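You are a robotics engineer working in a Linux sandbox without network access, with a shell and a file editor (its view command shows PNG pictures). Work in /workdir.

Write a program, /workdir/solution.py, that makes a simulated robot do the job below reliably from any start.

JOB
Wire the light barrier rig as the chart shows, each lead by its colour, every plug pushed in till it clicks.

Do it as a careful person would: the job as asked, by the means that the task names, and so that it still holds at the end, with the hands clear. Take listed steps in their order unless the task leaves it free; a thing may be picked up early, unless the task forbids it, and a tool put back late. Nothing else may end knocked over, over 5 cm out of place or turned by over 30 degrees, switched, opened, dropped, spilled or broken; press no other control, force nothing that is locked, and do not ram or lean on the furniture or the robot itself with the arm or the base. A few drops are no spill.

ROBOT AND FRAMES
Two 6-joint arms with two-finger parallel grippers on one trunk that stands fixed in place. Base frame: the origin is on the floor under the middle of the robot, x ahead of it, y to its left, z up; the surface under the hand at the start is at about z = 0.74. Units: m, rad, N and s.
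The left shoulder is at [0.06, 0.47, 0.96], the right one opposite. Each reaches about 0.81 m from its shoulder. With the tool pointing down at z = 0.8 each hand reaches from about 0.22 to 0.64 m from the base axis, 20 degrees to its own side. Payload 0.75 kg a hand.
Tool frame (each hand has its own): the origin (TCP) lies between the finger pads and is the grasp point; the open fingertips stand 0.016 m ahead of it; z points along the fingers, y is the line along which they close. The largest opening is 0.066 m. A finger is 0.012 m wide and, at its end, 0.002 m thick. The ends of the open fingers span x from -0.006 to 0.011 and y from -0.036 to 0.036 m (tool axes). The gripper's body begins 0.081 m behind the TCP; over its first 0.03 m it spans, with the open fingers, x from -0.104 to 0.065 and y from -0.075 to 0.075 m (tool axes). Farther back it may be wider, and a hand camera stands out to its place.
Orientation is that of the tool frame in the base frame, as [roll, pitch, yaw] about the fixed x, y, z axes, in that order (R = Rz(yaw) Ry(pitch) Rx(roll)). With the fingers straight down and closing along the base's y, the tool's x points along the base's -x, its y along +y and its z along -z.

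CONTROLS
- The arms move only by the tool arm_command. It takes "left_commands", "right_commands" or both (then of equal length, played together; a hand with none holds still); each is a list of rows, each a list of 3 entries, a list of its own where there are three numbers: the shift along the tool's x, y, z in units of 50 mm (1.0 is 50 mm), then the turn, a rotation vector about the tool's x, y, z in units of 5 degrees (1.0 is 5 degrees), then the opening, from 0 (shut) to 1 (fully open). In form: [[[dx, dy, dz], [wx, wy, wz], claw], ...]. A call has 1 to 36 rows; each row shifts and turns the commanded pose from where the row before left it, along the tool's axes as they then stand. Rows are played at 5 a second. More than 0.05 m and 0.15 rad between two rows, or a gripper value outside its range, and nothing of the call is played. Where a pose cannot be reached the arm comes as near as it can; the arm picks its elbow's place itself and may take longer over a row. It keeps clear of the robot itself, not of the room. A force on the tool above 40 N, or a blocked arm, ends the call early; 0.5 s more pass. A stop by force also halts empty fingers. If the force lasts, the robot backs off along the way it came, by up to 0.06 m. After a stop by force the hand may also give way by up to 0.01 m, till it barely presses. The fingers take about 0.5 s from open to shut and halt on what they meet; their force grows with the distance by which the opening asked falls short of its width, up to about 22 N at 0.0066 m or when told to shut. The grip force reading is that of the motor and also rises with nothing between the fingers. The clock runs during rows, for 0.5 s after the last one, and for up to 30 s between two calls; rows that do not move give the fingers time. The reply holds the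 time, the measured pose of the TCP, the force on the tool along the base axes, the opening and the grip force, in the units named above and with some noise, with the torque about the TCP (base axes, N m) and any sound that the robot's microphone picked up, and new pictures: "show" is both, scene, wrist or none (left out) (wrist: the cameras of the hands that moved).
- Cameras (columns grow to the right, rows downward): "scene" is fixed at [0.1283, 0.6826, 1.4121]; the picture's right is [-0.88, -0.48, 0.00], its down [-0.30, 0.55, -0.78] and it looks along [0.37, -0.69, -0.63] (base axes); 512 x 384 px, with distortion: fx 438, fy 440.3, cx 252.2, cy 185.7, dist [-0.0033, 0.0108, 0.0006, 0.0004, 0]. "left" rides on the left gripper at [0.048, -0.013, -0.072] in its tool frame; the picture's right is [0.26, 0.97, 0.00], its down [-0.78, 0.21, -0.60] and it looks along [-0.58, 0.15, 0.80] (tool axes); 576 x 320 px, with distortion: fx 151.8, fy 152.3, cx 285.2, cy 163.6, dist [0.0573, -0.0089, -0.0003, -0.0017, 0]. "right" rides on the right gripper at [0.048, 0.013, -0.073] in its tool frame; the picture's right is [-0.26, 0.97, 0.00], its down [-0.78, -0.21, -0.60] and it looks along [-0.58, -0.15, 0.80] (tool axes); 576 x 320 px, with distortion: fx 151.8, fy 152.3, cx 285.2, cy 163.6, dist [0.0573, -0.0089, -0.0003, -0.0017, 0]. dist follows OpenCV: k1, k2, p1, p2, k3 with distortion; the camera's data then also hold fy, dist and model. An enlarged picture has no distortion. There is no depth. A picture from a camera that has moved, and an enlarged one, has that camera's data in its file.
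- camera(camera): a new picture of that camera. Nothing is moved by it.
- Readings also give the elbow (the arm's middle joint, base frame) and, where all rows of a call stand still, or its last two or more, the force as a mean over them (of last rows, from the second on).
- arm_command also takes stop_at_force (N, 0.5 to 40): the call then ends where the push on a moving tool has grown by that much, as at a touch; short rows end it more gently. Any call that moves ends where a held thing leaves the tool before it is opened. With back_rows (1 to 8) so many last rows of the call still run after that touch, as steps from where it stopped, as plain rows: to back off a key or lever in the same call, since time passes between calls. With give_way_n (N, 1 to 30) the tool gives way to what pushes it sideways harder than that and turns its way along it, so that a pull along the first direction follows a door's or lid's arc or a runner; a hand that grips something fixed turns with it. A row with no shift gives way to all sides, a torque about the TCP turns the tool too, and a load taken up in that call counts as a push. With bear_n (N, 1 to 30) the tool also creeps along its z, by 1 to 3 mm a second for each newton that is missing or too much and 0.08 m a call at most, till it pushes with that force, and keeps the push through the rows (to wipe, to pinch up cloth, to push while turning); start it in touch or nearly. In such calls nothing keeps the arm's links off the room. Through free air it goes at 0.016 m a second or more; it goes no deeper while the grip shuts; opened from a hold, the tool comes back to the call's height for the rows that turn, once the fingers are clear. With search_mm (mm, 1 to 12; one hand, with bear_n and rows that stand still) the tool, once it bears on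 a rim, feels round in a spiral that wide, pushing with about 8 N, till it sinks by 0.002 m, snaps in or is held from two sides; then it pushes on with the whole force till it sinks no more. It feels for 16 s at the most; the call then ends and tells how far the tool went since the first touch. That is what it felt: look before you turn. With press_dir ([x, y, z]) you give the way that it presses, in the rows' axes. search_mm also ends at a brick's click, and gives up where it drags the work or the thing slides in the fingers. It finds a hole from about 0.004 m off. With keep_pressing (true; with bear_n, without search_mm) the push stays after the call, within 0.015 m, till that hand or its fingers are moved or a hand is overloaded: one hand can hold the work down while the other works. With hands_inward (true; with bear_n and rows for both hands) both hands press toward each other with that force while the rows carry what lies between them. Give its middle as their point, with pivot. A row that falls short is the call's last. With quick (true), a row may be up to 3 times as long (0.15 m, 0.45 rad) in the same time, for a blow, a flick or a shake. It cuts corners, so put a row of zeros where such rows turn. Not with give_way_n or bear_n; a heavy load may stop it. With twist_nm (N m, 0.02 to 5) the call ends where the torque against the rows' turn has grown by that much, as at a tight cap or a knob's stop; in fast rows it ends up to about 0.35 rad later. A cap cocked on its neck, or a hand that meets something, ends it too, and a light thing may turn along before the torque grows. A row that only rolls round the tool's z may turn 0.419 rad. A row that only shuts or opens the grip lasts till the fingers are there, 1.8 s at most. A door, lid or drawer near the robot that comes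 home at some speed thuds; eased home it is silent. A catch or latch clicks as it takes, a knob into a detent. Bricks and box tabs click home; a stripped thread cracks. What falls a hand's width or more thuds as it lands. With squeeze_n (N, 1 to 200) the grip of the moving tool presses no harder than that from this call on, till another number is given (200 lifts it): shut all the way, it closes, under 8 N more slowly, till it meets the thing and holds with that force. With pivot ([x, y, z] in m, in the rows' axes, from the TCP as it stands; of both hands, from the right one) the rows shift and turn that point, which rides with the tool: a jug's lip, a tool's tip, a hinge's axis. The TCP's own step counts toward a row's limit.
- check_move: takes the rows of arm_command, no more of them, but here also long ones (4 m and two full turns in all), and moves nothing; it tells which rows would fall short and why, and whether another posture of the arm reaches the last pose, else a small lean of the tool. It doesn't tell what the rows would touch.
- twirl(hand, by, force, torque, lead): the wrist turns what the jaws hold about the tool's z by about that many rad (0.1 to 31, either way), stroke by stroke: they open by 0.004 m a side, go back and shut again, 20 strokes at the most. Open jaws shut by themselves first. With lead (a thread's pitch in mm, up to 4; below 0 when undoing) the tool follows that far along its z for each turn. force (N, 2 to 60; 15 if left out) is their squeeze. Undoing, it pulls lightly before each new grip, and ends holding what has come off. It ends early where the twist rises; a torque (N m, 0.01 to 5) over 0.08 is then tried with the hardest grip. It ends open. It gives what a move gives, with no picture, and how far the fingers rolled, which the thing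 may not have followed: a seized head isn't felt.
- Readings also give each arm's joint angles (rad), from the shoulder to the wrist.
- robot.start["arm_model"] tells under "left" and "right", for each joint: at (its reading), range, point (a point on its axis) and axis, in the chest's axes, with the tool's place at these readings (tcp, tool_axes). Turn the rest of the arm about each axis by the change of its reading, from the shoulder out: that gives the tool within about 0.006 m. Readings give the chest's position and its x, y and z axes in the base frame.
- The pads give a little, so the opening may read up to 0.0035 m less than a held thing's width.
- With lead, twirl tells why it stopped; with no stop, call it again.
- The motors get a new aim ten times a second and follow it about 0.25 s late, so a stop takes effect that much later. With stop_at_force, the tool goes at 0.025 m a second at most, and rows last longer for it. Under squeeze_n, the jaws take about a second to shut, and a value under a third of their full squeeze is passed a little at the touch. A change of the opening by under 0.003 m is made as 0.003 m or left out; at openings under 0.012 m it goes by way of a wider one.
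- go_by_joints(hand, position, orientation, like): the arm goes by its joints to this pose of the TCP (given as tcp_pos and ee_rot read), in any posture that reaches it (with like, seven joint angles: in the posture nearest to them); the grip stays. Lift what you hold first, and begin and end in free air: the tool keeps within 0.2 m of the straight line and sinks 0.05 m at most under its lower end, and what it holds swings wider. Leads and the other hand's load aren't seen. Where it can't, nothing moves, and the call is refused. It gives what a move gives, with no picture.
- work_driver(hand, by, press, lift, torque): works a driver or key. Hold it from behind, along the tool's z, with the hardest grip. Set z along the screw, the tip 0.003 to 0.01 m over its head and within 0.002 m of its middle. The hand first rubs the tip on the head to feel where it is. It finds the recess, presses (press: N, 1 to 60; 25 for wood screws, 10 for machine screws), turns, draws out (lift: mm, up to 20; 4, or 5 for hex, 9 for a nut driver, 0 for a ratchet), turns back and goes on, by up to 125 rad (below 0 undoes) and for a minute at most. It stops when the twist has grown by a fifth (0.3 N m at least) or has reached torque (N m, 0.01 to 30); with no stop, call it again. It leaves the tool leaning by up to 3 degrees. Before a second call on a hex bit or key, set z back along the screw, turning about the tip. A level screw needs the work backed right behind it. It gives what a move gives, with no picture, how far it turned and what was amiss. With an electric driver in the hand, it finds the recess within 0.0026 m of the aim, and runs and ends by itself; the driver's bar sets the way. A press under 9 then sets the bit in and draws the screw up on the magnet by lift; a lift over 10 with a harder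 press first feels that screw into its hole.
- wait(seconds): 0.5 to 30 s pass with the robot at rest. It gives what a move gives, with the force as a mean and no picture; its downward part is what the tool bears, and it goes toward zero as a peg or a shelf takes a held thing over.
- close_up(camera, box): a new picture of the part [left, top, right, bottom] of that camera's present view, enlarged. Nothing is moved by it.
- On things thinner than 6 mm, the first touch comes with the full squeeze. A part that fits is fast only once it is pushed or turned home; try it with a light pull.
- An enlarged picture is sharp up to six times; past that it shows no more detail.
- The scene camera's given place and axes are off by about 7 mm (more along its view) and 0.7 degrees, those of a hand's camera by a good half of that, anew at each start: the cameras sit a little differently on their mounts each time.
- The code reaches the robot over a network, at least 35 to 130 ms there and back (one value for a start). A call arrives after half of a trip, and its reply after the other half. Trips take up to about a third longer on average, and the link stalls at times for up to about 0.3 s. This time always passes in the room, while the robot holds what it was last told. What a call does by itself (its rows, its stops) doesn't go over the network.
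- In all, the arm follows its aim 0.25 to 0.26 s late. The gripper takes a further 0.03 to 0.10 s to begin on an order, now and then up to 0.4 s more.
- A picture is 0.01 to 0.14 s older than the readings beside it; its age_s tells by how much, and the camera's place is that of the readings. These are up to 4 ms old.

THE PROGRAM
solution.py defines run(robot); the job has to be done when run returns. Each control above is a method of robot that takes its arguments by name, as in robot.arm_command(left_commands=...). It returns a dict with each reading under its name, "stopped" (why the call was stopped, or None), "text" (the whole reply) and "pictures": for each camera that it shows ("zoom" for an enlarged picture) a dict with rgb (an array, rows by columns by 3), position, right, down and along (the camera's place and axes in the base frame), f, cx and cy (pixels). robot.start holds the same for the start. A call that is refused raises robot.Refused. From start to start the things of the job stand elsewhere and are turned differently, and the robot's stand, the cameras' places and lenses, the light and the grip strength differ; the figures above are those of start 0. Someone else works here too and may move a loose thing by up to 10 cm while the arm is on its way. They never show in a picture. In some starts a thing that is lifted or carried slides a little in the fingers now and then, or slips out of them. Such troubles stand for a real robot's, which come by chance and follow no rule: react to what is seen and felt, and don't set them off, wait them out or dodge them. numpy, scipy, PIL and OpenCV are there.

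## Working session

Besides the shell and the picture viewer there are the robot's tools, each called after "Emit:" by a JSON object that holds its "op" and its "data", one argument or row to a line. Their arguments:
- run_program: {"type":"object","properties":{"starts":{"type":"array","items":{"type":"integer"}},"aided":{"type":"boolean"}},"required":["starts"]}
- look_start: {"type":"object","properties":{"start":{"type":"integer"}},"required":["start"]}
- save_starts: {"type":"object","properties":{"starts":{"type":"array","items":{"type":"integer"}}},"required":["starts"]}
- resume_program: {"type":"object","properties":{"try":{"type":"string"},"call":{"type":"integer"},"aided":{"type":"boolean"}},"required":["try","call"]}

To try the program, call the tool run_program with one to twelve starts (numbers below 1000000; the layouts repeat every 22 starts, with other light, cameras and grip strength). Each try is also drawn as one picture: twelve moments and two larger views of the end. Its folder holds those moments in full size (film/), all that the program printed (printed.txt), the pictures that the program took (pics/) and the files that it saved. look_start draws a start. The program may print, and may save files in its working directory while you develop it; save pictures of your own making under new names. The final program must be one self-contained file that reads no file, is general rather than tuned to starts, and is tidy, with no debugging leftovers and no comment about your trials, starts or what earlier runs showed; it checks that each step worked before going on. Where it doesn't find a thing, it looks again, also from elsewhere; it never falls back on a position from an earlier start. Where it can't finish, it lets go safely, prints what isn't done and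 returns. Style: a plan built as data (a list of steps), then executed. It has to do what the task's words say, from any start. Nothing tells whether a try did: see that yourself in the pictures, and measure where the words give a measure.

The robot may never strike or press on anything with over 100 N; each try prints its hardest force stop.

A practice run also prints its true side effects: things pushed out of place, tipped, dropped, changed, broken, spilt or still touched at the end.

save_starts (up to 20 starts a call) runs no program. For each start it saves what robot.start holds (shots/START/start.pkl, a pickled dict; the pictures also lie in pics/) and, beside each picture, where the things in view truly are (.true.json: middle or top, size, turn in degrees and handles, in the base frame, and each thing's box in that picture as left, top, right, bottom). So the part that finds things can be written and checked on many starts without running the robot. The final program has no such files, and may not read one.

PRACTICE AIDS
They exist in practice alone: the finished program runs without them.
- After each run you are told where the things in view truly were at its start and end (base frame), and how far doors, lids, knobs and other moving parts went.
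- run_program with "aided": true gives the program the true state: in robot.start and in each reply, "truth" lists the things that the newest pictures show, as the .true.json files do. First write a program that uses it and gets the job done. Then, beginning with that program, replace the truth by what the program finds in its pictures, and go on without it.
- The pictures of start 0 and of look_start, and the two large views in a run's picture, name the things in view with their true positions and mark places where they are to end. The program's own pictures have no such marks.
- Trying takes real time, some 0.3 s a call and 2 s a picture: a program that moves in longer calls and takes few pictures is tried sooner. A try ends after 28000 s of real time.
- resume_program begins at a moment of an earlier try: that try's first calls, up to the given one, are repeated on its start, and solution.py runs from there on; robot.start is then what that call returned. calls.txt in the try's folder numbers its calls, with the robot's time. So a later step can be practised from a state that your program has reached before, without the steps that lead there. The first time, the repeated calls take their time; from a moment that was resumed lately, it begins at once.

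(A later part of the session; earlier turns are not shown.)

View /workdir/runs/027_start58/film.png

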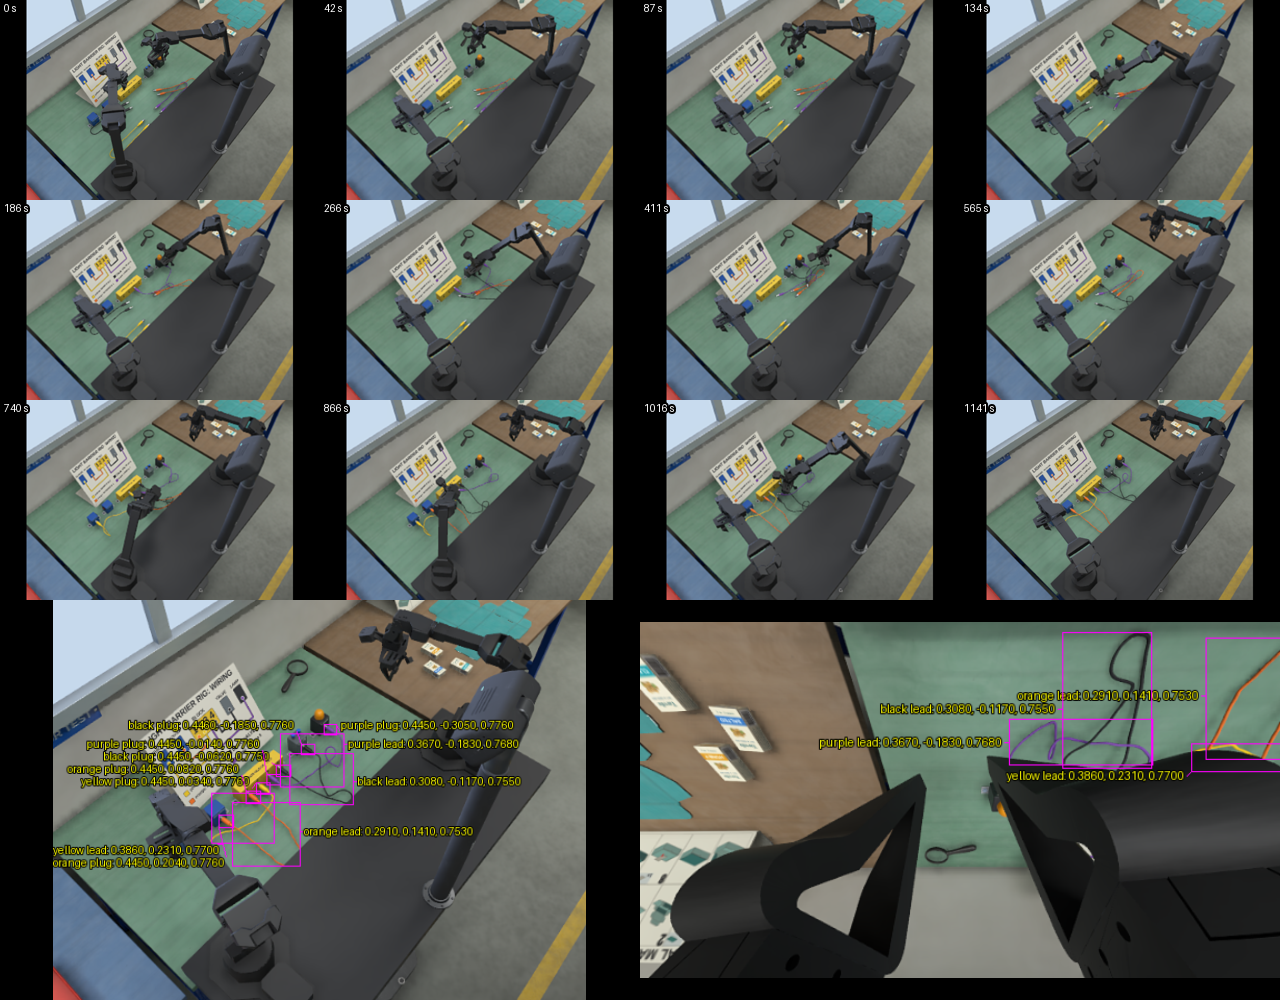

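```bash
cd /workdir && wc -l src/*.py && cat build.py && cat src/g_job.py
```

```text
    1 src/0_dev.py
  176 src/a_geom.py
  231 src/b_arm.py
  105 src/c_see.py
  142 src/d_rig.py
  176 src/e_plugs.py
   94 src/f_grips.py
  621 src/g_job.py
 1546 total
import glob,sys,re
def text(final=False,extra=None):
    s=''
    for f in sorted(glob.glob('/workdir/src/[a-z]*.py')):
        t=open(f).read();s+=('\n' if s else '')+t
    if final: return ''.join(l for l in s.splitlines(True) if not l.rstrip().endswith('#dev'))
    return s+'\nDEBUG=[]\n'+(open(extra).read() if extra else '')+open('/workdir/devtail.py').read()
if __name__=='__main__':
    a=sys.argv[1:];s=text(a==['final'],a[0] if a and a[0]!='final' else None);compile(s,'solution.py','exec');open('/workdir/solution.py','w').write(s);print(len(s.splitlines()),'lines')

# ----------------------------------------------------------------------------------- the job
# Stations are x, y, z (m), yaw, pitch, roll (degrees) for the left hand.

PARKING = (0.30, 0.42, 1.05, -15, 0)
SURVEY_STATIONS = ((0.35, 0.13, 1.08, -11, -11, -18), (0.38, 0.13, 1.08, -16, 7, -14), (0.41, 0.13, 1.08, -20, 24, -8))
RIG_STATIONS = ((0.36, 0.13, 0.94, -15, 46), (0.40, 0.06, 0.95, -15, 52), (0.32, 0.08, 0.93, -15, 50))
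CALIBRATION_STATIONS = ((-0.10, 0.12, 0.86, 15, 35, -25), (-0.15, 0.25, 0.85, 0, 45),  # x, y from the rig
                        (-0.12, 0.12, 0.93, -70, 15), (-0.20, 0.38, 0.98, -45, 35))
CARRY_HEIGHT, SWING_HEIGHT = TABLE + 0.14, TABLE + 0.26
FINGER_BOX = (170, 85, 406, 216)


class Job:
    """The robot at the bench, with what it has found out and done so far."""

    def __init__(self, robot):
        self.arms = [Arm(robot, "left"), Arm(robot, "right")]
        self.rig, self.wiring, self.sightings = None, None, []
        self.active, self.approach, self.grip, self.table = self.arms[0], None, None, None
        self.seated, self.home_depths, self.sides = set(), {}, {}
        self.colour, self.letdowns, self.laid = None, [], []

    def park(self, arm):
        arm.move(shifted(arm.pose, max(0, 0.9 - arm.pose[2, 3]) * UP), arm.station(*PARKING))

    def use(self, arm):
        """Let this arm have the bench to itself."""
        if self.active is not arm:
            self.park(self.active)
        self.active = arm

    def tune_camera(self, arm):
        views = [arm.zoom(FINGER_BOX)]
        for station in SURVEY_STATIONS + RIG_STATIONS:
            arm.move(arm.station(*station))
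            views.append(arm.zoom(FINGER_BOX))
            if station == SURVEY_STATIONS[1]:
                balance_colours(arm)
            if station in RIG_STATIONS and (shift := camera_shift(views)) is not None:
                arm.mount_twist[:3] = shift
                return
        raise Setback(f"the {arm.side} camera does not show its fingers")

    def find_rig(self, arm):
        for station in RIG_STATIONS:
            arm.move(arm.station(*station))
            if (block := find_block(arm.look_wide())) is None:
                continue
            view = arm.look_at(block + lattice([-0.07, 0.0], [-0.13, 0.13], [0.0]))
            if (ports := find_ports(view)) is not None:
                self.rig = self.rig or Rig(ports)
                self.sightings += [(view, socket, pixel) for socket, pixel in zip(PORTS, view.project(ports))]
                calibrate(self.rig, self.arms, self.sightings)
                return
        raise Setback(f"the {arm.side} camera does not show the rig")

    def sight_sockets(self, arm):
        """Take the bearings of up to four sockets from where the hand is, and calibrate anew."""
        field, sockets = arm.present_view(), self.rig.sockets
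        shown = np.flatnonzero(field.shows_freely(sockets, margin=4 * MM)
                               & (unit(sockets - field.origin) @ self.rig.inward > 0.4))
        n = len(self.sightings)  #dev
        for socket in shown[np.linspace(0, len(shown) - 1, min(4, len(shown))).round().astype(int)]:
            view = arm.look_around(sockets[socket], 25 * MM)
            if (ring := fit_ring(view, sockets[socket], self.rig.inward)) is not None:
                self.sightings.append((view, socket, view.project(ring)))
        calibrate(self.rig, self.arms, self.sightings)
        r = calibrate(self.rig, self.arms, self.sightings)  #dev
        print('  cal', shown, [int(s[1]) for s in self.sightings[n:]], np.round(r[2 * n:], 1), 'rms %.2f' % r.std())  #dev

    def measure_rig(self, arm):
        """Calibrate the arm by taking the sockets' bearings from several postures."""
        self.use(arm)
        self.tune_camera(arm)
        self.find_rig(arm)
        self.sight_sockets(arm)
        for x, y, z, *angles in CALIBRATION_STATIONS:
            x, y, _ = placed(self.rig.pose, [x, arm.sign * y, 0])
            arm.move(arm.station(x, max(arm.sign * y, 0.1), z, *angles))
            self.sight_sockets(arm)
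        print('CAL', arm.side, arm.joint_errors * 1e3, arm.mount_twist * 1e3, self.rig.pose[:2, 3] * 1e3, '%.1f' % (yaw_of(self.rig.inward) / DEG), now())  #dev

    def read_wiring(self):
        arm, face = self.active, self.rig.pose[0, 3]
        for station in ((face - 0.14, 0.10, 1.03, -20, 60), (face - 0.18, 0.16, 1.0, -15, 68), (face - 0.1, 0.04, 1.06, -20, 55)):
            arm.move(arm.station(*station))
            if wiring := read_chart(arm.look_wide(), self.rig):
                print('CHART', [c for _, c in DEBUG[-1].most_common(3)], ''.join(c[0] for c in wiring))  #dev
                self.wiring = wiring
                return
        raise Setback("the chart cannot be read")

    def other_end(self, socket):
        return next(other for other, colour in enumerate(self.wiring) if colour == self.wiring[socket] and other != socket)

    @property
    def boots(self):
        """Where the cable of the lead in work leaves its seated plugs."""
        return [self.rig.sockets[socket] - (PLUG_LENGTH - HOME_DEPTH) * self.rig.inward
                for socket in self.seated if self.wiring[socket] == self.colour]

    @property
    def loose_ends(self):
        return 2 - len(self.boots)

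    def survey(self):
        """Map the bench, by one hand's camera or both, and give the loose plugs of the lead in work."""
        views = []
        for arm in sorted(self.arms, key=lambda arm: arm is not self.active):
            self.use(arm)
            arm.claw = 1.0
            for station in SURVEY_STATIONS[::-1]:
                self.travel(arm, arm.station(*station))
                views += arm.look_wide()
            self.table = Map(views, frame([0.39, self.rig.pose[1, 3], LYING_HEIGHT]), 0.56, 1.2, 2 * MM)
            DEBUG.clear()  #dev
            plugs = self.table.plugs(self.colour, self.free_floor(self.table))
            print(' survey', arm.side, self.colour, np.array(DEBUG) * 100, [(placed(p, [-.0325, 0, 0])[:2] * 1e3).round().tolist() + [round(yaw_of(p[:3, 0]) / DEG)] for p in plugs], now())  #dev
            cv2.imwrite('map%03d.jpg' % (len(LOG) - 1), np.clip(self.table.image[::-1, :, ::-1], 0, 255).astype(np.uint8))  #dev
            note_map(self, views, self.colour)  #dev
            if len(plugs) >= self.loose_ends:
                break
        return plugs[:self.loose_ends + sum(self.letdowns_at(plug) > 0 for plug in plugs)]

    def letdowns_at(self, plug, arm=None, grip=None):
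        """How many picks have failed at this place, of all or of those like the one given."""
        return sum(norm(place - plug[:3, 3]) < 15 * MM and (grip is None or (hand is arm and abs(back - grip.back) < 8 * MM))
                   for place, hand, back in self.letdowns)

    def free_floor(self, table):
        """The map's cells that show neither the rig nor a plug seated in it."""
        rise = (SOCKET_HEIGHT - LYING_HEIGHT) / np.maximum(table.eyes[..., 2:] - LYING_HEIGHT, 0.1)
        x, y, _ = np.moveaxis(self.rig.local(table.grid + rise * (table.eyes - table.grid)), -1, 0)
        free = self.rig.local(table.grid)[..., 0] < -5 * MM
        for socket in self.seated:
            free &= (x < -PLUG_LENGTH) | (abs(y - SOCKET_PLACES[socket]) > 15 * MM)
        return free

    def overhead(self, arm, pose, height):
        """A pose in free air, at least at that height, drawn back from this one along its fingers."""
        spot = placed(pose, [0, 0, max(0, height - pose[2, 3]) / pose[2, 2]])
        spot[0] = np.clip(spot[0], 0.28, self.rig.pose[0, 3] - 0.08)
        choices = [frame(place, pose[:3, :3]) for place in np.linspace(spot, [0.33, 0.25 * arm.sign, spot[2]], 20)]
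        return next((choice for choice in choices if arm.chain.leeway(choice) > 0.08), shifted(pose, 30 * MM * UP))

    def travel(self, arm, *goals):
        """Go up, across, and down through the goals.

        A lead whose other end is loose is carried high, so that its bend swings round in the air
        and does not shove that end about.
        """
        height = SWING_HEIGHT if self.grip and self.loose_ends == 2 else CARRY_HEIGHT
        if norm(arm.pose[:3, 3] - goals[0][:3, 3]) > 40 * MM:
            goals = (self.overhead(arm, arm.pose, height), self.overhead(arm, goals[0], height), *goals)
        arm.move(*goals)

    def fits(self, arm, tool, leeway=0.1):
        return (headroom(tool, self.rig, self.seated) > 2 * MM and stand_clearance(tool) > -4 * MM
                and arm.chain.leeway(tool) > leeway
                and stand_clearance(arm.chain.pose(arm.chain.solve(tool) - arm.joint_errors)) > 0)

    def choose_approach(self, socket):
        """The arm, and the pitch and roll of its hand, that best push a plug into this socket."""
        def merit(approach):
            held = Grip(USUAL_BACK, approach.pitch).held
            tool = pushing_pose(self.rig.sockets[socket] + HOME_DEPTH * self.rig.inward, self.rig.inward, approach.roll, held)
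            return (min(approach.arm.chain.leeway(tool), 0.22) + 30 * min(headroom(tool, self.rig, self.seated), 5 * MM)
                    + approach.arm.sign * tool[1, 3] - 0.1 * abs(approach.roll) - 0.2 * approach.pitch)

        return max((Approach(arm, pitch * DEG, -arm.sign * roll * DEG)
                    for arm in self.arms for pitch in (20, 30) for roll in (0, 8, 16, 24, 32)), key=merit)

    def overhung(self, point):
        """Whether a seated plug, or the cable that slopes down from it, is above this spot of the mat."""
        x, y, _ = self.rig.local(point)
        return x > -0.115 and any(abs(y - SOCKET_PLACES[socket]) < 18 * MM for socket in self.seated)

    def choose_grip(self, table, targets, ranks, backs, arms, present=None):
        """The target, arm and grip that serve best: clear of other things, and fit for pushing in if that can be.

        ranks tell how much less each target is wanted. A plug is gripped only behind any lead that
        lies across it, which would else hook on the fingers. None if no grip will do.
        """
        options = []
        for (target, rank), back in itertools.product(zip(targets, ranks), backs):
            if back and (table.crossings(self.colour, target) > back - 8 * MM).any():
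                continue
            clutter = 1 - table.share(["mat"], Grip(back, 0).footprint(target))
            risk = 8 * clutter + 1.6 * self.overhung(placed(target, [-back, 0, 0])) + 0.4 * self.letdowns_at(target)
            for arm, angles in itertools.product(arms, GRIP_ATTITUDES):
                grip = Grip(back, *angles)
                doubt = risk + 0.8 * self.letdowns_at(target, arm, grip)
                cost = (rank + doubt + (not self.approach.takes(arm, grip)) - 0.3 * arm.sign * target[1, 3]
                        + min(1e3 * (back - USUAL_BACK) ** 2, 10 * back) + 0.1 * abs(grip.turn) + 0.4 * abs(grip.roll)
                        + 0.4 * abs(grip.pitch - (0 if grip.on_cable else self.approach.pitch))
                        + (2 * norm(angles - astuple(present)[1:]) if present else 0))
                if doubt < 1.6 + 0.2 * len(self.laid) + 0.3 * bool(present):
                    options.append((cost, target, arm, grip))
        for cost, target, arm, grip in sorted(options, key=lambda option: option[0]):
            if self.fits(arm, grip.tool(target)) and self.fits(arm, grip.tool(target, 45), 0.03):
                print('  grip', arm.side, 'cost %.2f' % cost, np.array([grip.back * 1e3, grip.pitch / DEG, grip.roll / DEG, grip.turn / DEG]), 'clutter %.2f' % (1 - table.share(["mat"], grip.footprint(target))))  #dev
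                return target, arm, grip
        return None

    def look_closely(self, arm, target, grip, leeway):
        """A map of the mat round the target, and the target's pose as it shows within leeway (mm) of where it was."""
        middle = target @ frame([-min(grip.back, USUAL_BACK), 0, 0])
        view = arm.look_around(middle[:3, 3], (28 + leeway) * MM + max(0, grip.back - PLUG_LENGTH))
        patch = Map([view], middle, 0.14, 0.14, MM)
        note_map(self, [view], self.colour, middle)  #dev
        if grip.back == 0:
            found, share = patch.cable_near(self.colour, target, np.arange(-leeway, leeway + 1), np.arange(-30, 31, 5), (-12, 13))
            found = found if share > 0.4 else None
        else:
            guesses = patch.plugs(self.colour, self.free_floor(patch)) if leeway > 10 else []
            guess = min(guesses, default=target, key=lambda plug: norm(plug[:3, 3] - target[:3, 3]))
            found = fit_plug(view, guess, self.colour, (2, 2, 2.5, 4, 5) if guesses else (2, 2, 1.5, 3, 3))
        if found is None:
            raise Setback("the lead is not where it was seen")
        print('  look', twist_between(target, found) * 1e3, 'truth', truth_of(self.colour, found), now())  #dev
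        return patch, found

    def pick_up(self, target, arm, grip):
        """Look at a plug or a spot of cable from ever nearer and grip it; tells whether the fingers had room."""
        self.use(arm)
        self.letdowns.append((target[:3, 3], arm, grip.back))
        for _ in range(2):
            arm.claw, present = HOVER_OPENING / FULL_OPENING, grip
            self.travel(arm, grip.tool(target, 45))
            patch, target = self.look_closely(arm, target, grip, 22)
            if not (choice := self.choose_grip(patch, [target], [0], GRIP_PLACES if grip.back else [0], [arm], grip)):
                print('NOROOM')  #dev
                return False
            if astuple(grip := choice[2])[1:] == astuple(present)[1:]:
                break
        arm.claw = grip.opening / FULL_OPENING
        arm.edge_to(grip.tool(target, 23), gain=1)
        target = self.look_closely(arm, target, grip, 5)[1]
        for gap in (12, 4, 0):
            arm.edge_to(grip.tool(target, gap), gain=0.7)
            print('   down', gap, twist_between(grip.tool(target), arm.pose)[:3] @ target[:3, :3] * 1e3, end='')  #dev
        print()  #dev
        self.close_on(arm, grip)
        self.letdowns.pop()
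        if grip.back and (patch.crossings(self.colour, target).size
                          or patch.flanks(COLOURS, target, (-grip.back / MM, 15), (10, 19)).min() > 0.04):
< truncated lines 267-349 >
            self.turn_to(colour)
            plugs = self.table and self.table.plugs(colour, self.free_floor(self.table)) or self.survey()
            course, _ = self.follow_lead(plugs[0] if plugs else None)
            self.sides[colour] = 1 if self.rig.local(np.mean(course, axis=0)[:3, 3])[1] > 0 else -1
        print('SIDES', list(self.sides.values()))  #dev

    def handy_spot(self, y):
        """Where, near that y, a plug lies well for the arm that is to push it in."""
        side = self.approach.arm.sign
        return np.array([self.rig.pose[0, 3] / 2 + 0.115, side * max(side * y, 0.06), LYING_HEIGHT])

    def let_go(self):
        arm, self.grip = self.active, None
        arm.relax()
        arm.set_opening(max(24 * MM, arm.reading("opening")))
        arm.move(arm.pose @ frame([0, 0, -15 * MM]), arm.pose @ frame([0, 0, -35 * MM]), stride=12 * MM)

    def lay_down(self):
        """Lay the held plug on free mat where the arm that is to push it in can take it."""
        arm, grip, approach = self.active, self.grip, self.approach
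        wish = self.handy_spot(0.6 * arm.pose[1, 3])
        slant = np.clip(np.cos(grip.turn) * -arm.pose[0, 1], -0.6, 0.6)
        spots = [pointing([x, y, LYING_HEIGHT], heading(yaw * DEG)) for x, y, yaw in lattice(
            np.arange(0.32, self.rig.pose[0, 3] - 0.06, 0.015), np.arange(-0.24, 0.25, 0.015), (-50, -25, 0, 25, 50))]
        spots.sort(key=lambda spot: norm(placed(spot, [-USUAL_BACK, 0, 0])[:2] - wish[:2]) + 0.06 * abs(spot[1, 0] - slant)
                   - 1.5 * self.table.share(["mat"], placed(spot, PLUG_ROOM))
                   + 0.05 * sum(norm(place - spot[:3, 3]) < 30 * MM for place in self.laid))
        for spot in spots:
            retake = Grip(USUAL_BACK + 10 * MM, approach.pitch).tool(spot)
            if self.fits(arm, grip.tool(spot), 0.15) and self.fits(approach.arm, retake, 0.2):
                break
        else:
            raise Setback("there is no room to lay the plug down")
        print('  lay', spot[:2, 3] * 1e3, round(yaw_of(spot[:3, 0]) / DEG), 'mat %.2f' % self.table.share(["mat"], placed(spot, PLUG_ROOM)), now())  #dev
        self.laid.append(spot[:3, 3])
        self.travel(arm, grip.tool(spot, 15))
        for gap in (6, 2):
            arm.edge_to(grip.tool(spot, gap), gain=0.8)
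        self.let_go()

    def rank_plugs(self, plugs, socket):
        """The loose plugs in the order in which they suit the socket.

        Of two loose ends the left one goes to the left socket, so that the lead is not twisted; but
        an end that lies close to the robot's stand is seen to first, lest it be pushed under it.
        """
        if len(plugs) < 2:
            return plugs
        if self.laid:
            return sorted(plugs, key=lambda plug: norm(plug[:3, 3] - self.laid[-1]))
        middle, hindmost = np.mean([plug[:3, 3] for plug in plugs], axis=0), min(plugs, key=lambda plug: plug[0, 3])
        if hindmost[0, 3] < STAND_FRONT + 0.06 and len(self.letdowns) < 3:
            return [hindmost]
        return sorted(plugs, key=lambda plug: (plug[:3, 3] - middle) @ plug[:3, 1], reverse=socket < self.other_end(socket))

    def fetch(self, socket):
        """Get a plug for the socket into the hand that is to push it in, by way of the mat if need be."""
        for _ in range(5):
            plugs = self.rank_plugs(self.survey(), socket)
            choice = self.choose_grip(self.table, plugs, 1.5 * np.arange(len(plugs)), GRIP_PLACES, self.arms)
            if not choice:
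                self.tug(plugs[0] if plugs else None)
            elif not self.pick_up(*choice):
                self.tug(choice[0])
            elif not self.approach.takes(self.active, self.grip):
                self.lay_down()
            else:
                return
        raise Setback("the plug does not come to lie where it can be gripped well")

    def line_up(self, socket, approach, held):
        """Bring the plug before the socket and look at both: gives the socket's centre and the plug's pose in the hand."""
        arm, inward, hole = approach.arm, self.rig.inward, self.rig.sockets[socket]
        eye = placed(inv(arm.pose), arm.present_view().origin)[1]
        aside = np.sign(eye) * np.clip(1.5 * (abs(eye) - 11 * MM), 0, 14 * MM)

        def waiting(gap, up=2, shift=0):
            tip = hole + (up * UP - gap * inward) * MM
            return pushing_pose(tip, inward, approach.roll, held) @ frame([0, aside + shift * MM, 0])

        self.travel(arm, waiting(50), waiting(38), waiting(30))
        view = arm.look_around(placed(arm.pose @ held, [-USUAL_BACK, 0, 0]), 30 * MM)
        plug = fit_plug(view, view.tool @ held, self.wiring[socket], (4, 0.7, 2, 5, 1.5))
        if (plug is None or (plug[:3, 3] - view.tool[:3, 3]) @ plug[:3, 0] < 19 * MM
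                or abs(plug[2, 0] - (view.tool @ held)[2, 0]) > 14 * DEG):
            raise Setback("the plug does not sit right in the fingers")
        print('  held', DEBUG[-1][2] / [MM, MM, MM, DEG, DEG], 'sup %.2f like %.2f' % DEBUG[-1][3:], 'truth', truth_of(self.wiring[socket], plug), now())  #dev
        for elsewhere in (None, waiting(34, 0), waiting(34, -3, 4), waiting(34, -3, -4)):
            if elsewhere is not None:
                print('RELOOK')  #dev
                arm.edge_to(elsewhere, gain=1)
            ring = fit_ring(arm.look_around(hole, 14 * MM), hole, inward, 12 * MM, 12 * MM)
            if ring is not None and norm(ring - hole) < 10 * MM:
                print('  ring', (ring - hole) @ self.rig.pose[:3, :3] * 1e3, 'score %.2f unexpl %.2f blur %.1f' % DEBUG[-1])  #dev
                return ring, inv(view.tool) @ plug
        raise Setback("the socket does not show")

    def enter(self, approach, ring, held):
        """Lead the pin into the socket under a light push, feeling about if it meets the rim; tells whether it is in."""
        arm, inward = approach.arm, self.rig.inward
        self.tell = lambda tag: print('    ', tag, *(twist_between(pushing_pose(ring, inward, approach.roll, held) @ held, arm.pose @ held).reshape(2, 3) @ self.rig.pose[:3, :3] * [[1e3], [1 / DEG]]), arm.reading('contact_force'))  #dev
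        arm.heard.clear()
        arm.edge_to(pushing_pose(ring - 22 * MM * inward, inward, approach.roll, held), gain=1)
        for aside, up in ((0, 0), (0, 1), (0, -1)):
            for reach in (-15, -9, -4, 1.5):
                tip = ring + self.rig.pose[:3, :3] @ [reach, aside, up] * MM
                arm.edge_to(pushing_pose(tip, inward, approach.roll, held))
                self.tell('at %4.1f' % reach)  #dev
            for force in arm.press(inward, (2, 4, 6, 6), ALL_JOINTS):
                self.tell('F %2d' % force)  #dev
                if force == 6 and ((arm.pose @ held)[:3, 3] - ring) @ inward > 2 * MM:
                    return True
            print('MISS')  #dev
            arm.relax()
        return False

    def push_home(self, arm, forces):
        """Push ever harder, and tell whether the plug clicked."""
        for force in arm.press(self.rig.inward, forces, STIFF_ELBOW):
            self.tell('F %2d' % (force + 6))  #dev
            if "snap" in arm.heard:
                return True
        print('JAM')  #dev
        return False

    def connect(self, socket):
        """Get a plug of the socket's colour and push it in till it clicks."""
        if socket in self.home_depths:
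            self.inspect(socket)
        if socket in self.seated:
            return
        self.turn_to(self.wiring[socket])
        approach = self.approach = self.choose_approach(socket)
        print('SOCKET', socket, self.wiring[socket], approach.arm.side, approach.pitch / DEG, approach.roll / DEG, now())  #dev
        self.fetch(socket)
        arm, held = approach.arm, self.grip.held
        for _ in range(3):
            ring, held = self.line_up(socket, approach, held)
            self.home_depths[socket] = np.inf
            if self.enter(approach, ring, held) and self.push_home(arm, range(2, 22, 2)):
                self.letdowns, self.laid = [], []
                return self.note_seated(socket, approach)
            self.draw_out(arm)
        raise Setback("the plug did not click")

    def draw_out(self, arm):
        arm.relax()
        arm.move(shifted(arm.pose, -30 * MM * self.rig.inward), stride=8 * MM)

    def plug_in(self, socket, approach):
        """Look at the socket from close by: the pose of the plug in it, or None if it is empty."""
        arm, hole, inward = approach.arm, self.rig.sockets[socket], self.rig.inward
        grasp = pushing_pose(hole, inward, approach.roll, Grip(USUAL_BACK, approach.pitch).held)
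        self.use(arm)
        for offset in ([0, 0, -45], [10, 12, -60], [-8, -12, -60]):
            arm.claw = HOVER_OPENING / FULL_OPENING
            self.travel(arm, grasp @ frame(np.multiply(offset, MM)))
            view = arm.look_around(hole - 22 * MM * inward, 36 * MM)
            plug = fit_plug(view, pointing(hole + 8 * MM * inward, inward), self.wiring[socket], (3, 1.5, 1.5, 3, 2))
            print('  inspect', socket, None if plug is None else (plug[:3, 3] - hole) @ self.rig.pose[:3, :3] * 1e3, now())  #dev
            if plug is not None or fit_ring(view, hole, inward, 10 * MM, 10 * MM) is not None:
                return plug
        raise Setback("neither the socket nor a plug in it shows")

    def note_seated(self, socket, approach):
        """Let go of the plug that has clicked, and note how deep it then sits."""
        self.seated.add(socket)
        self.home_depths[socket] = HOME_DEPTH
        self.let_go()
        if (plug := self.plug_in(socket, approach)) is None:
            raise Setback("the plug came out again")
        self.home_depths[socket] = self.rig.local(plug[:3, 3])[0]

    def inspect(self, socket):
        """Look whether the socket's plug sits as deep as at its click, and push it home if it does not."""
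        self.turn_to(self.wiring[socket])
        approach = self.approach = self.choose_approach(socket)
        if (plug := self.plug_in(socket, approach)) is None:
            print('EMPTY', socket)  #dev
            self.seated.discard(socket)
            self.home_depths.pop(socket, None)
        elif self.rig.local(plug[:3, 3])[0] < self.home_depths.setdefault(socket, np.inf) - 1 * MM:
            print('HANGS', socket)  #dev
            self.seated.discard(socket)
            self.push_again(socket, approach, plug)
        else:
            self.seated.add(socket)

    def push_again(self, socket, approach, plug):
        arm, grip = approach.arm, Grip(USUAL_BACK + 3 * MM, approach.pitch)
        self.tell = lambda tag: print('    ', tag, self.rig.local((arm.pose @ grip.held)[:3, 3]) * 1e3, arm.reading('contact_force'))  #dev
        arm.claw = grip.opening / FULL_OPENING
        arm.heard.clear()
        for gap in (22, 11, 4, 0):
            arm.edge_to(pushing_pose(plug[:3, 3], self.rig.inward, approach.roll, grip.held) @ frame([0, 0, -gap * MM]), 0.7)
        self.close_on(arm, grip)
        if self.push_home(arm, range(4, 21, 2)):
            return self.note_seated(socket, approach)
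        if np.isinf(self.home_depths[socket]):
            raise Setback("the plug did not click")
        self.let_go()
        plug = self.plug_in(socket, approach)
        if plug is None or self.rig.local(plug[:3, 3])[0] < self.home_depths[socket] - 1.5 * MM:
            self.home_depths[socket] = np.inf
            raise Setback("the plug does not go home")
        self.seated.add(socket)

    def recover(self):
        """After a setback, lay down what the hand holds and lift it clear."""
        arm = self.active
        try:
            if self.grip and self.grip.back and self.grip.fits_opening(arm.reading("opening")):
                if self.rig.local(arm.pose[:3, 3])[0] > -50 * MM:
                    self.draw_out(arm)
                self.lay_down()
        except Setback:
            arm.move(shifted(arm.pose, (LYING_HEIGHT + 15 * MM - arm.pose[2, 3]) * UP))
        if arm.claw == 0:
            self.let_go()
        if arm.adrift:
            arm.move(self.overhead(arm, arm.pose, CARRY_HEIGHT))
            arm.anchor()

    def stand_clear(self):
        for arm in sorted(self.arms, key=lambda arm: arm is not self.active):
            self.park(arm)
            if arm.adrift:
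                arm.anchor()


# ---------------------------------------------------------------------------------- the plan

@dataclass(frozen=True)
class Step:
    """What is to be done, by which of the job's actions, and how often it may be tried."""
    purpose: str
    action: Callable
    arguments: tuple = ()
    tries: int = 3


def carry_out(job, step):
    """Try the step till it has worked, and tell whether it did."""
    reason = None
    for _ in range(step.tries):
        try:
            if reason:
                job.recover()
            step.action(*step.arguments)
            return True
        except Setback as setback:
            print('  SETBACK', setback, now())  #dev
            reason = setback
    print(f"Could not {step.purpose}: {reason}")
    return False


def wiring_steps(job):
    """The steps that wire the open sockets, so ordered that few loose plugs get covered by finished leads.

    The right half of the rig comes first, and in each half the lead that already lies there. Such a
    lead begins at the block; one that is fetched from the other side begins at its device.
    """
    def turn(socket):
        colour = job.wiring[socket]
        home = 1 if SOCKET_PLACES[[socket, job.other_end(socket)]].sum() > 0 else -1
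        stray = home != job.sides[colour]
        return home, stray, colour, (socket in PORTS) == stray

    return [Step(f"plug the {job.wiring[socket]} lead into {SOCKET_NAMES[socket]}", job.connect, (socket,), tries=4)
            for socket in sorted(set(range(len(SOCKET_NAMES))) - job.seated, key=turn)]


def run(robot):
    job = Job(robot)
    plan = [Step("move the hands aside", job.stand_clear)]
    plan += [Step(f"measure the rig with the {arm.side} hand", job.measure_rig, (arm,)) for arm in job.arms]
    plan += [Step("read the chart", job.read_wiring), Step("find the leads", job.find_leads)]
    if all(carry_out(job, step) for step in plan):
        for _ in range(3):
            plan = wiring_steps(job)
            plan += [Step(f"check {name}", job.inspect, (socket,)) for socket, name in enumerate(SOCKET_NAMES)]
            for step in plan:
                if not carry_out(job, step):
                    carry_out(job, Step("let go", job.recover))
            if len(job.seated) == len(SOCKET_NAMES):
                break
    carry_out(job, Step("move the hands aside", job.stand_clear))
    if missing := [name for socket, name in enumerate(SOCKET_NAMES) if socket not in job.seated]:
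        print("Not done: no plug is home in", ", ".join(missing))
    print('SEATED', len(job.seated))  #dev
```

```bash
cd /workdir && cat src/a_geom.py src/b_arm.py
```

```text
"""Wire the light barrier rig as its chart shows.

The hands first measure the sockets, which also calibrates their joints and cameras, and read the
chart. From that a plan is built as a list of steps, and each step is carried out and checked.
"""
import copy
import itertools
import re
from collections import Counter
from dataclasses import astuple, dataclass
from typing import Callable

import cv2
import numpy as np
from numpy.linalg import inv, norm
from scipy.optimize import least_squares
from scipy.spatial.transform import Rotation
from scipy.special import ndtr

MM = 0.001
DEG = np.pi / 180
UP = np.array([0.0, 0.0, 1.0])
TABLE = 0.74
MAT_COLOUR = np.array([106.0, 140.0, 122.0])

# The rig: a row of level sockets, each marked by a thin bright ring.
SOCKET_HEIGHT = TABLE + 36 * MM
RING_RADIUS = 5.61 * MM
RING_WIDTH = 0.65 * MM
PORT_PITCH = 48 * MM
SOCKET_NAMES = ("SENDER", "RECEIVER", "port 1", "port 2", "port 3", "port 4", "VALVE", "LAMP")
SOCKET_PLACES = np.array([315, 195, 72, 24, -24, -72, -195, -315]) * MM
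DEVICE_HEIGHTS = np.array([64, 64, 64, 64, 64, 64, 88, 104]) * MM
PORTS = (2, 3, 4, 5)

# A plug, measured back from its tip: pin, metal nut, coloured body, boot.
PLUG_RADIUS = 7.5 * MM
NUT_FRONT, BODY_FRONT, BODY_BACK, PLUG_LENGTH = 10.75 * MM, 22 * MM, 53.4 * MM, 65 * MM
HOME_DEPTH = 10.5 * MM
CABLE_LENGTH = 0.56
LYING_HEIGHT = TABLE + PLUG_RADIUS
COLOURS = ("yellow", "orange", "black", "purple")


class Setback(Exception):
    """An action did not have the effect that it should."""


# ---------------------------------------------------------------------------------- geometry

def unit(v):
    v = np.asarray(v, float)
    return v / norm(v, axis=-1, keepdims=True)


def rotation(vector):
    return Rotation.from_rotvec(vector).as_matrix()


def heading(yaw):
    return np.array([np.cos(yaw), np.sin(yaw), 0.0])


def yaw_of(v):
    return np.arctan2(v[1], v[0])


def wrapped(angle):
    return (angle + np.pi) % (2 * np.pi) - np.pi


def frame(origin, axes=np.eye(3)):
    pose = np.eye(4)
    pose[:3, :3], pose[:3, 3] = axes, origin
    return pose


def pointing(origin, direction):
    """The frame whose x is the given direction and whose y is level."""
    ahead, left = unit(direction), unit(np.cross(UP, direction))
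    return frame(origin, np.column_stack([ahead, left, np.cross(ahead, left)]))


def attitude(yaw, pitch=0.0, roll=0.0):
    """Tool axes for fingers that point down, swung forward by pitch and to the left by roll."""
    return Rotation.from_euler("ZXY", [yaw, roll, -pitch]).as_matrix() @ np.diag([-1.0, 1.0, -1.0])


def placed(pose, points):
    return np.asarray(points) @ pose[:3, :3].T + pose[:3, 3]


def shifted(pose, shift):
    return frame(pose[:3, 3] + shift, pose[:3, :3])


def nudged(pose, twist):
    """The pose shifted by twist[:3] and turned about its own origin by twist[3:]."""
    return frame(pose[:3, 3] + twist[:3], rotation(twist[3:]) @ pose[:3, :3])


def twist_between(start, end):
    return np.r_[end[:3, 3] - start[:3, 3], Rotation.from_matrix(end[:3, :3] @ start[:3, :3].T).as_rotvec()]


def plane_grid(centre, across, down, width, height, cell):
    """The points of a rectangle in space, laid out like the pixels of a picture."""
    u, v = (cell * (np.arange(n) - (n - 1) / 2) for n in (round(width / cell), round(height / cell)))
    return centre + u[None, :, None] * across + v[:, None, None] * down


def lattice(*axes):
    return np.stack(np.meshgrid(*axes, indexing="ij"), -1).reshape(-1, len(axes))


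class View:
    """A hand camera's picture, with its lens and its pose."""

    def __init__(self, picture, arm):
        self.rgb = (picture["rgb"] * arm.colour_gain).astype(np.float32)
        self.focal = np.array([picture["f"], picture.get("fy") or picture["f"]])
        self.centre = np.array([picture["cx"], picture["cy"]])
        self.radial = picture.get("dist", (0.0, 0.0))[:2]
        axes = Rotation.from_matrix(np.column_stack([picture[key] for key in ("right", "down", "along")]))
        self.read_pose = frame(picture["position"], axes.as_matrix())
        self.arm, self.joints, self.read_tool = arm, arm.joints, arm.read_pose
        self.opening = arm.reading("opening")
        self.locate()

    def locate(self):
        """Work out where the tool and the camera truly were, by the arm's present calibration."""
        self.tool = self.arm.corrected(self.read_tool, self.joints)
        self.pose = self.tool @ self.arm.mount_error() @ inv(self.read_tool) @ self.read_pose
        self.origin, self.axes = self.pose[:3, 3], self.pose[:3, :3]

    def project(self, points):
        local = (points - self.origin) @ self.axes
        flat = np.clip(local[..., :2] / np.maximum(local[..., 2:], 1e-4), -9, 9)
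        r2 = np.minimum((flat * flat).sum(-1, keepdims=True), 5.0)
        return flat * (1 + r2 * (self.radial[0] + r2 * self.radial[1])) * self.focal + self.centre

    def rays(self, pixels):
        flat = (np.asarray(pixels, float) - self.centre) / self.focal
        return unit(np.concatenate([flat, np.ones_like(flat[..., :1])], -1) @ self.axes.T)

    def on_plane(self, pixels, point, normal):
        rays = self.rays(pixels)
        return self.origin + rays * ((point - self.origin) @ normal / (rays @ normal))[..., None]

    def shows(self, points):
        pixels = self.project(points)
        return ((pixels >= 1) & (pixels <= np.array(self.rgb.shape[1::-1]) - 2)).all(-1)

    def shows_freely(self, points, margin=1.5 * MM):
        """Which points are in the picture and not behind one of the hand's own fingers."""
        eye = placed(inv(self.tool), self.origin) - FINGER_APEX
        rays, free = (points - self.origin) @ self.tool[:3, :3], self.shows(points)
        for back in np.arange(0, 61, 12) * MM:
            share = (-back - eye[2]) / np.maximum(rays[..., 2], 1e-6)
            x, y = eye[0] + share * rays[..., 0], eye[1] + share * rays[..., 1]
            free &= (share > 1) | (x > 0.3 * back + margin) | (abs(y) < self.opening / 2 + 0.1 * back - margin)
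        return free

    def sample(self, pixels, image=None):
        return cv2.remap(self.rgb if image is None else image, pixels.astype(np.float32), None,
                         cv2.INTER_LINEAR, borderMode=cv2.BORDER_REPLICATE)

    def pixel_size(self, point):
        return (point - self.origin) @ self.axes[:, 2] / self.focal[0]

    def flatten(self, grid):
        """The picture redrawn on a plane grid."""
        middle = grid[len(grid) // 2, grid.shape[1] // 2]
        blur = np.clip(0.5 * norm(grid[0, 1] - grid[0, 0]) / self.pixel_size(middle), 0.4, 3.0)
        return self.sample(self.project(grid), cv2.GaussianBlur(self.rgb, (0, 0), blur))


# -------------------------------------------------------------------------------------- arms

FULL_OPENING = 66 * MM
FINGER_APEX = np.array([8.7, 0.0, 16.0]) * MM
JOINT_STIFFNESS = np.array([70.0, 220.0, 300.0, 70.0, 135.0, 10.0])
JOINT_SAG = np.array([0.0, 40.0, 25.0, 50.0, 20.0, 0.0]) * 1e-3  # for each metre of the tool's lever
JOINT_FRICTION = np.array([2.0, 13.0, 7.5, 3.0, 4.0, 3.0]) * 1e-3
ALL_JOINTS, STIFF_ELBOW = [0, 1, 2, 3, 4, 5], [0, 1, 4]


class Chain:
    """The kinematics of one arm."""

    def __init__(self, start, side):
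        model, chest = start["arm_model"][side], np.array(start["chest position"])
        self.used = [i for i, axis in enumerate(model["axis"]) if np.any(axis)]
        self.axes = unit(np.array(model["axis"])[self.used])
        self.points = np.array(model["point"])[self.used] + chest
        self.rest = np.array(model["at"])[self.used]
        self.limits = np.array(model["range"])[self.used]
        self.tool = frame(model["tcp"] + chest, Rotation.from_matrix(np.transpose(model["tool_axes"])).as_matrix())

    def pose_and_jacobian(self, joints):
        axes, points, link = [], [], np.eye(4)
        for axis, point, turn in zip(self.axes, self.points, rotation(self.axes * (joints - self.rest)[:, None])):
            axes.append(link[:3, :3] @ axis)
            points.append(placed(link, point))
            link = link @ frame(point - turn @ point, turn)
        pose = link @ self.tool
        return pose, np.hstack([np.cross(axes, pose[:3, 3] - points), axes]).T

    def pose(self, joints):
        return self.pose_and_jacobian(joints)[0]

    def solve(self, goal, joints=None):
        """The joint angles, elbow up, that put the tool at the goal; None if there are none."""
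        if joints is None:
            sense, bearing = self.axes[0, 2], yaw_of(goal[:3, 3] - self.points[0])
            swivel = wrapped(bearing - yaw_of(np.cross(goal[:3, 1], UP)))
            joints = np.array([sense * bearing, 0.4, 1.7, 0.0, 1.0, sense * swivel])
        for _ in range(30):
            pose, jacobian = self.pose_and_jacobian(joints)
            miss = twist_between(pose, goal)
            if norm(miss) < 1e-5:
                return joints
            step = np.linalg.solve(jacobian.T @ jacobian + 1e-6 * np.eye(6), jacobian.T @ miss)
            joints = joints + step * min(1.0, 0.4 / norm(step))
        return None

    def leeway(self, goal):
        """How far (rad) the joints stay from their stops, a stretched elbow and a straight wrist."""
        joints = self.solve(goal)
        if joints is None:
            return -1.0
        return min((joints - self.limits[:, 0]).min(), (self.limits[:, 1] - joints).min(),
                   joints[2] - 0.5, joints[4] - 0.1)


class Arm:
    """One arm with its gripper and camera. Poses are true ones unless they are called read."""

    def __init__(self, robot, side):
        self.robot, self.side, self.reply = robot, side, robot.start
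        self.sign = 1 if side == "left" else -1
        self.chain = Chain(robot.start, side)
        self.joint_errors, self.mount_twist = np.zeros(6), np.zeros(6)
        self.aim, self.goal, self.claw, self.adrift = self.read_pose, self.pose, 1.0, True
        self.lean, self.heard, self.colour_gain = np.zeros(6), [], np.ones(3)
        self.lens = View(robot.start["pictures"][side], self)

    def reading(self, name):
        return np.array(self.reply[f"{self.side}_{name}"])

    @property
    def joints(self):
        return self.reading("joint angles")[self.chain.used]

    @property
    def read_pose(self):
        return frame(self.reading("tcp_pos"), Rotation.from_euler("xyz", self.reading("ee_rot")).as_matrix())

    @property
    def pose(self):
        return self.corrected(self.read_pose, self.joints)

    @property
    def jacobian(self):
        return self.chain.pose_and_jacobian(self.joints + self.joint_errors)[1]

    def corrected(self, read_pose, joints):
        return self.chain.pose(joints + self.joint_errors) @ inv(self.chain.pose(joints)) @ read_pose

    def mount_error(self):
        return nudged(frame(FINGER_APEX), self.mount_twist) @ frame(-FINGER_APEX)

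    def station(self, x, y, z, yaw, pitch, roll=0):
        """A pose given in m and degrees for the left hand, mirrored for the right."""
        return frame([x, self.sign * y, z], attitude(self.sign * yaw * DEG, pitch * DEG, self.sign * roll * DEG))

    def rows(self, aims):
        """The command rows that lead the commanded pose through the aims."""
        rows = []
        for start, end in zip([self.aim] + aims, aims):
            twist = twist_between(np.eye(4), inv(start) @ end)
            count = int(max(norm(twist[:3]) / 0.045, norm(twist[3:]) / 0.145)) + 1
            shift, turn = twist[:3] / count, twist[3:] / count
            rows += [[(rotation(-i * turn) @ shift / 0.05).tolist(), (turn / (5 * DEG)).tolist(), float(self.claw)]
                     for i in range(count)]
        return rows

    def steer(self, aims, **options):
        rows = self.rows(aims)
        for first in range(0, len(rows), 36):
            self.reply = self.robot.arm_command(**{f"{self.side}_commands": rows[first:first + 36]},
                                                show="none", **options)
            self.heard += re.findall(r"\w+", str(self.reply.get("heard", "")))
            if self.reply["stopped"] or "out of reach" in self.reply["text"]:
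                self.aim, self.goal, self.adrift = self.read_pose, self.pose, True
                raise Setback(self.reply["stopped"] or f"the {self.side} hand fell short")
        self.aim = aims[-1]

    def aim_for(self, joints):
        """The commanded pose under which the joints, sagging and held back by friction, come to these angles."""
        levers = self.chain.pose_and_jacobian(joints)[1][2]
        return self.chain.pose(joints + JOINT_SAG * levers + JOINT_FRICTION * self.lean)

    def anchor(self):
        """Command the present pose outright: rows are relative, and at the start or after a stop the aim is not known."""
        self.lean = np.zeros(6)
        self.aim = self.aim_for(self.joints)
        try:
            self.reply = self.robot.go_by_joints(
                hand=self.side, position=self.aim[:3, 3].tolist(), like=self.reading("joint angles").tolist(),
                orientation=Rotation.from_matrix(self.aim[:3, :3]).as_euler("xyz").tolist())
        except self.robot.Refused as refusal:
            raise Setback(str(refusal)) from refusal
        self.goal, self.adrift = self.pose, bool(self.reply["stopped"])

    def route(self, goals, stride):
        """Aims that lead the tool on straight lines through the goals."""
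        joints, aims = self.joints, []
        for goal in goals:
            first, last = joints, self.chain.solve(goal)
            if last is None:
                raise Setback(f"the {self.side} hand cannot reach that far")
            last = last - self.joint_errors
            start, end = self.chain.pose(first)[:3, 3], self.chain.pose(last)[:3, 3]
            count = int(max(norm(end - start) / stride, abs(last - first).max() / 0.12)) + 1
            for share in np.arange(1, count + 1) / count:
                between = first + share * (last - first)
                on_line = frame(start + share * (end - start), self.chain.pose(between)[:3, :3])
                solved = self.chain.solve(on_line, between)
                before, joints = joints, between if solved is None else solved
                self.lean_toward(joints - before)
                aims.append(self.aim_for(joints))
        return aims

    def lean_toward(self, turns):
        """Note which way (-1 to 1) each joint is driven against its friction, and give the change."""
        before, self.lean = self.lean, np.clip(self.lean + turns / 0.002, -1, 1)
        return self.lean - before

    def move(self, *goals, stride=35 * MM):
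        self.steer(self.route(goals, stride))
        self.goal = goals[-1]

    def edge_to(self, goal, gain=0.5):
        """A short move that also makes up for a share of what the last one missed."""
        miss = twist_between(self.pose, self.goal)
        step = twist_between(self.goal, goal) + miss * min(gain, 10 * MM / max(norm(miss[:3]), MM))
        reversal = 0.8 * JOINT_FRICTION * self.lean_toward(np.linalg.solve(self.jacobian, step))
        self.steer([nudged(self.aim, step + self.jacobian @ reversal)])
        self.goal = goal

    def press(self, direction, forces, moving):
        """Add each of the forces in turn to the present push, following what gives way with the moving joints.

        The other joints only bear their load, so their friction stays out of the force reading.
        """
        aim, start, joints, jacobian = self.aim, self.pose[:3, 3], self.joints, self.jacobian
        turns = np.zeros(6)
        turns[moving] = np.linalg.solve(jacobian[:len(moving), moving], np.r_[direction, 0, 0, 0][:len(moving)])
        if norm(jacobian[3:] @ turns) > 0.4 * DEG / MM:
            print('WRIST', norm(jacobian[3:] @ turns))  #dev
            turns = np.linalg.solve(jacobian, np.r_[direction, 0, 0, 0])
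        reversal, self.lean = JOINT_FRICTION * (np.sign(turns) - self.lean), np.sign(turns)
        for force in forces:
            advance = (self.pose[:3, 3] - start) @ direction
            lead = reversal + advance * turns + force * direction @ jacobian[:3] / JOINT_STIFFNESS
            self.steer([nudged(aim, twist_between(self.chain.pose(joints), self.chain.pose(joints + lead)))])
            yield force

    def relax(self):
        """Stay in place and stop pushing."""
        self.lean = np.zeros(6)
        self.steer([self.aim_for(self.joints)])
        self.goal = self.pose

    def set_opening(self, width):
        self.claw = width / FULL_OPENING
        self.steer([self.aim] * 2)

    def zoom(self, box):
        reply = self.robot.close_up(camera=self.side, box=[float(edge) for edge in box])
        return View(reply["pictures"]["zoom"], self)

    def present_view(self):
        """The camera's whole field as it stands now, without a new picture."""
        view = copy.copy(self.lens)
        view.read_pose = self.read_pose @ inv(view.read_tool) @ view.read_pose
        view.joints, view.read_tool, view.opening = self.joints, self.read_pose, self.reading("opening")
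        view.locate()
        return view

    def look_at(self, points):
        """An enlarged picture that takes in all the points."""
        pixels = self.present_view().project(np.asarray(points))
        size = np.array(self.lens.rgb.shape[1::-1])
        half = size * np.clip((np.ptp(pixels, axis=0) / size).max(), 1 / 6, 0.9) / 2
        middle = np.clip((pixels.min(0) + pixels.max(0)) / 2, half, size - half)
        return self.zoom(np.r_[middle - half, middle + half])

    def look_around(self, point, radius):
        return self.look_at(point + radius * np.vstack([np.eye(3), -np.eye(3)]))

    def look_wide(self):
        """The two enlarged halves of the strip that the fingers leave free."""
        height, width = self.lens.rgb.shape[:2]
        return [self.zoom([left, 0, left + width / 2, height / 2]) for left in (0, width / 2)]
```

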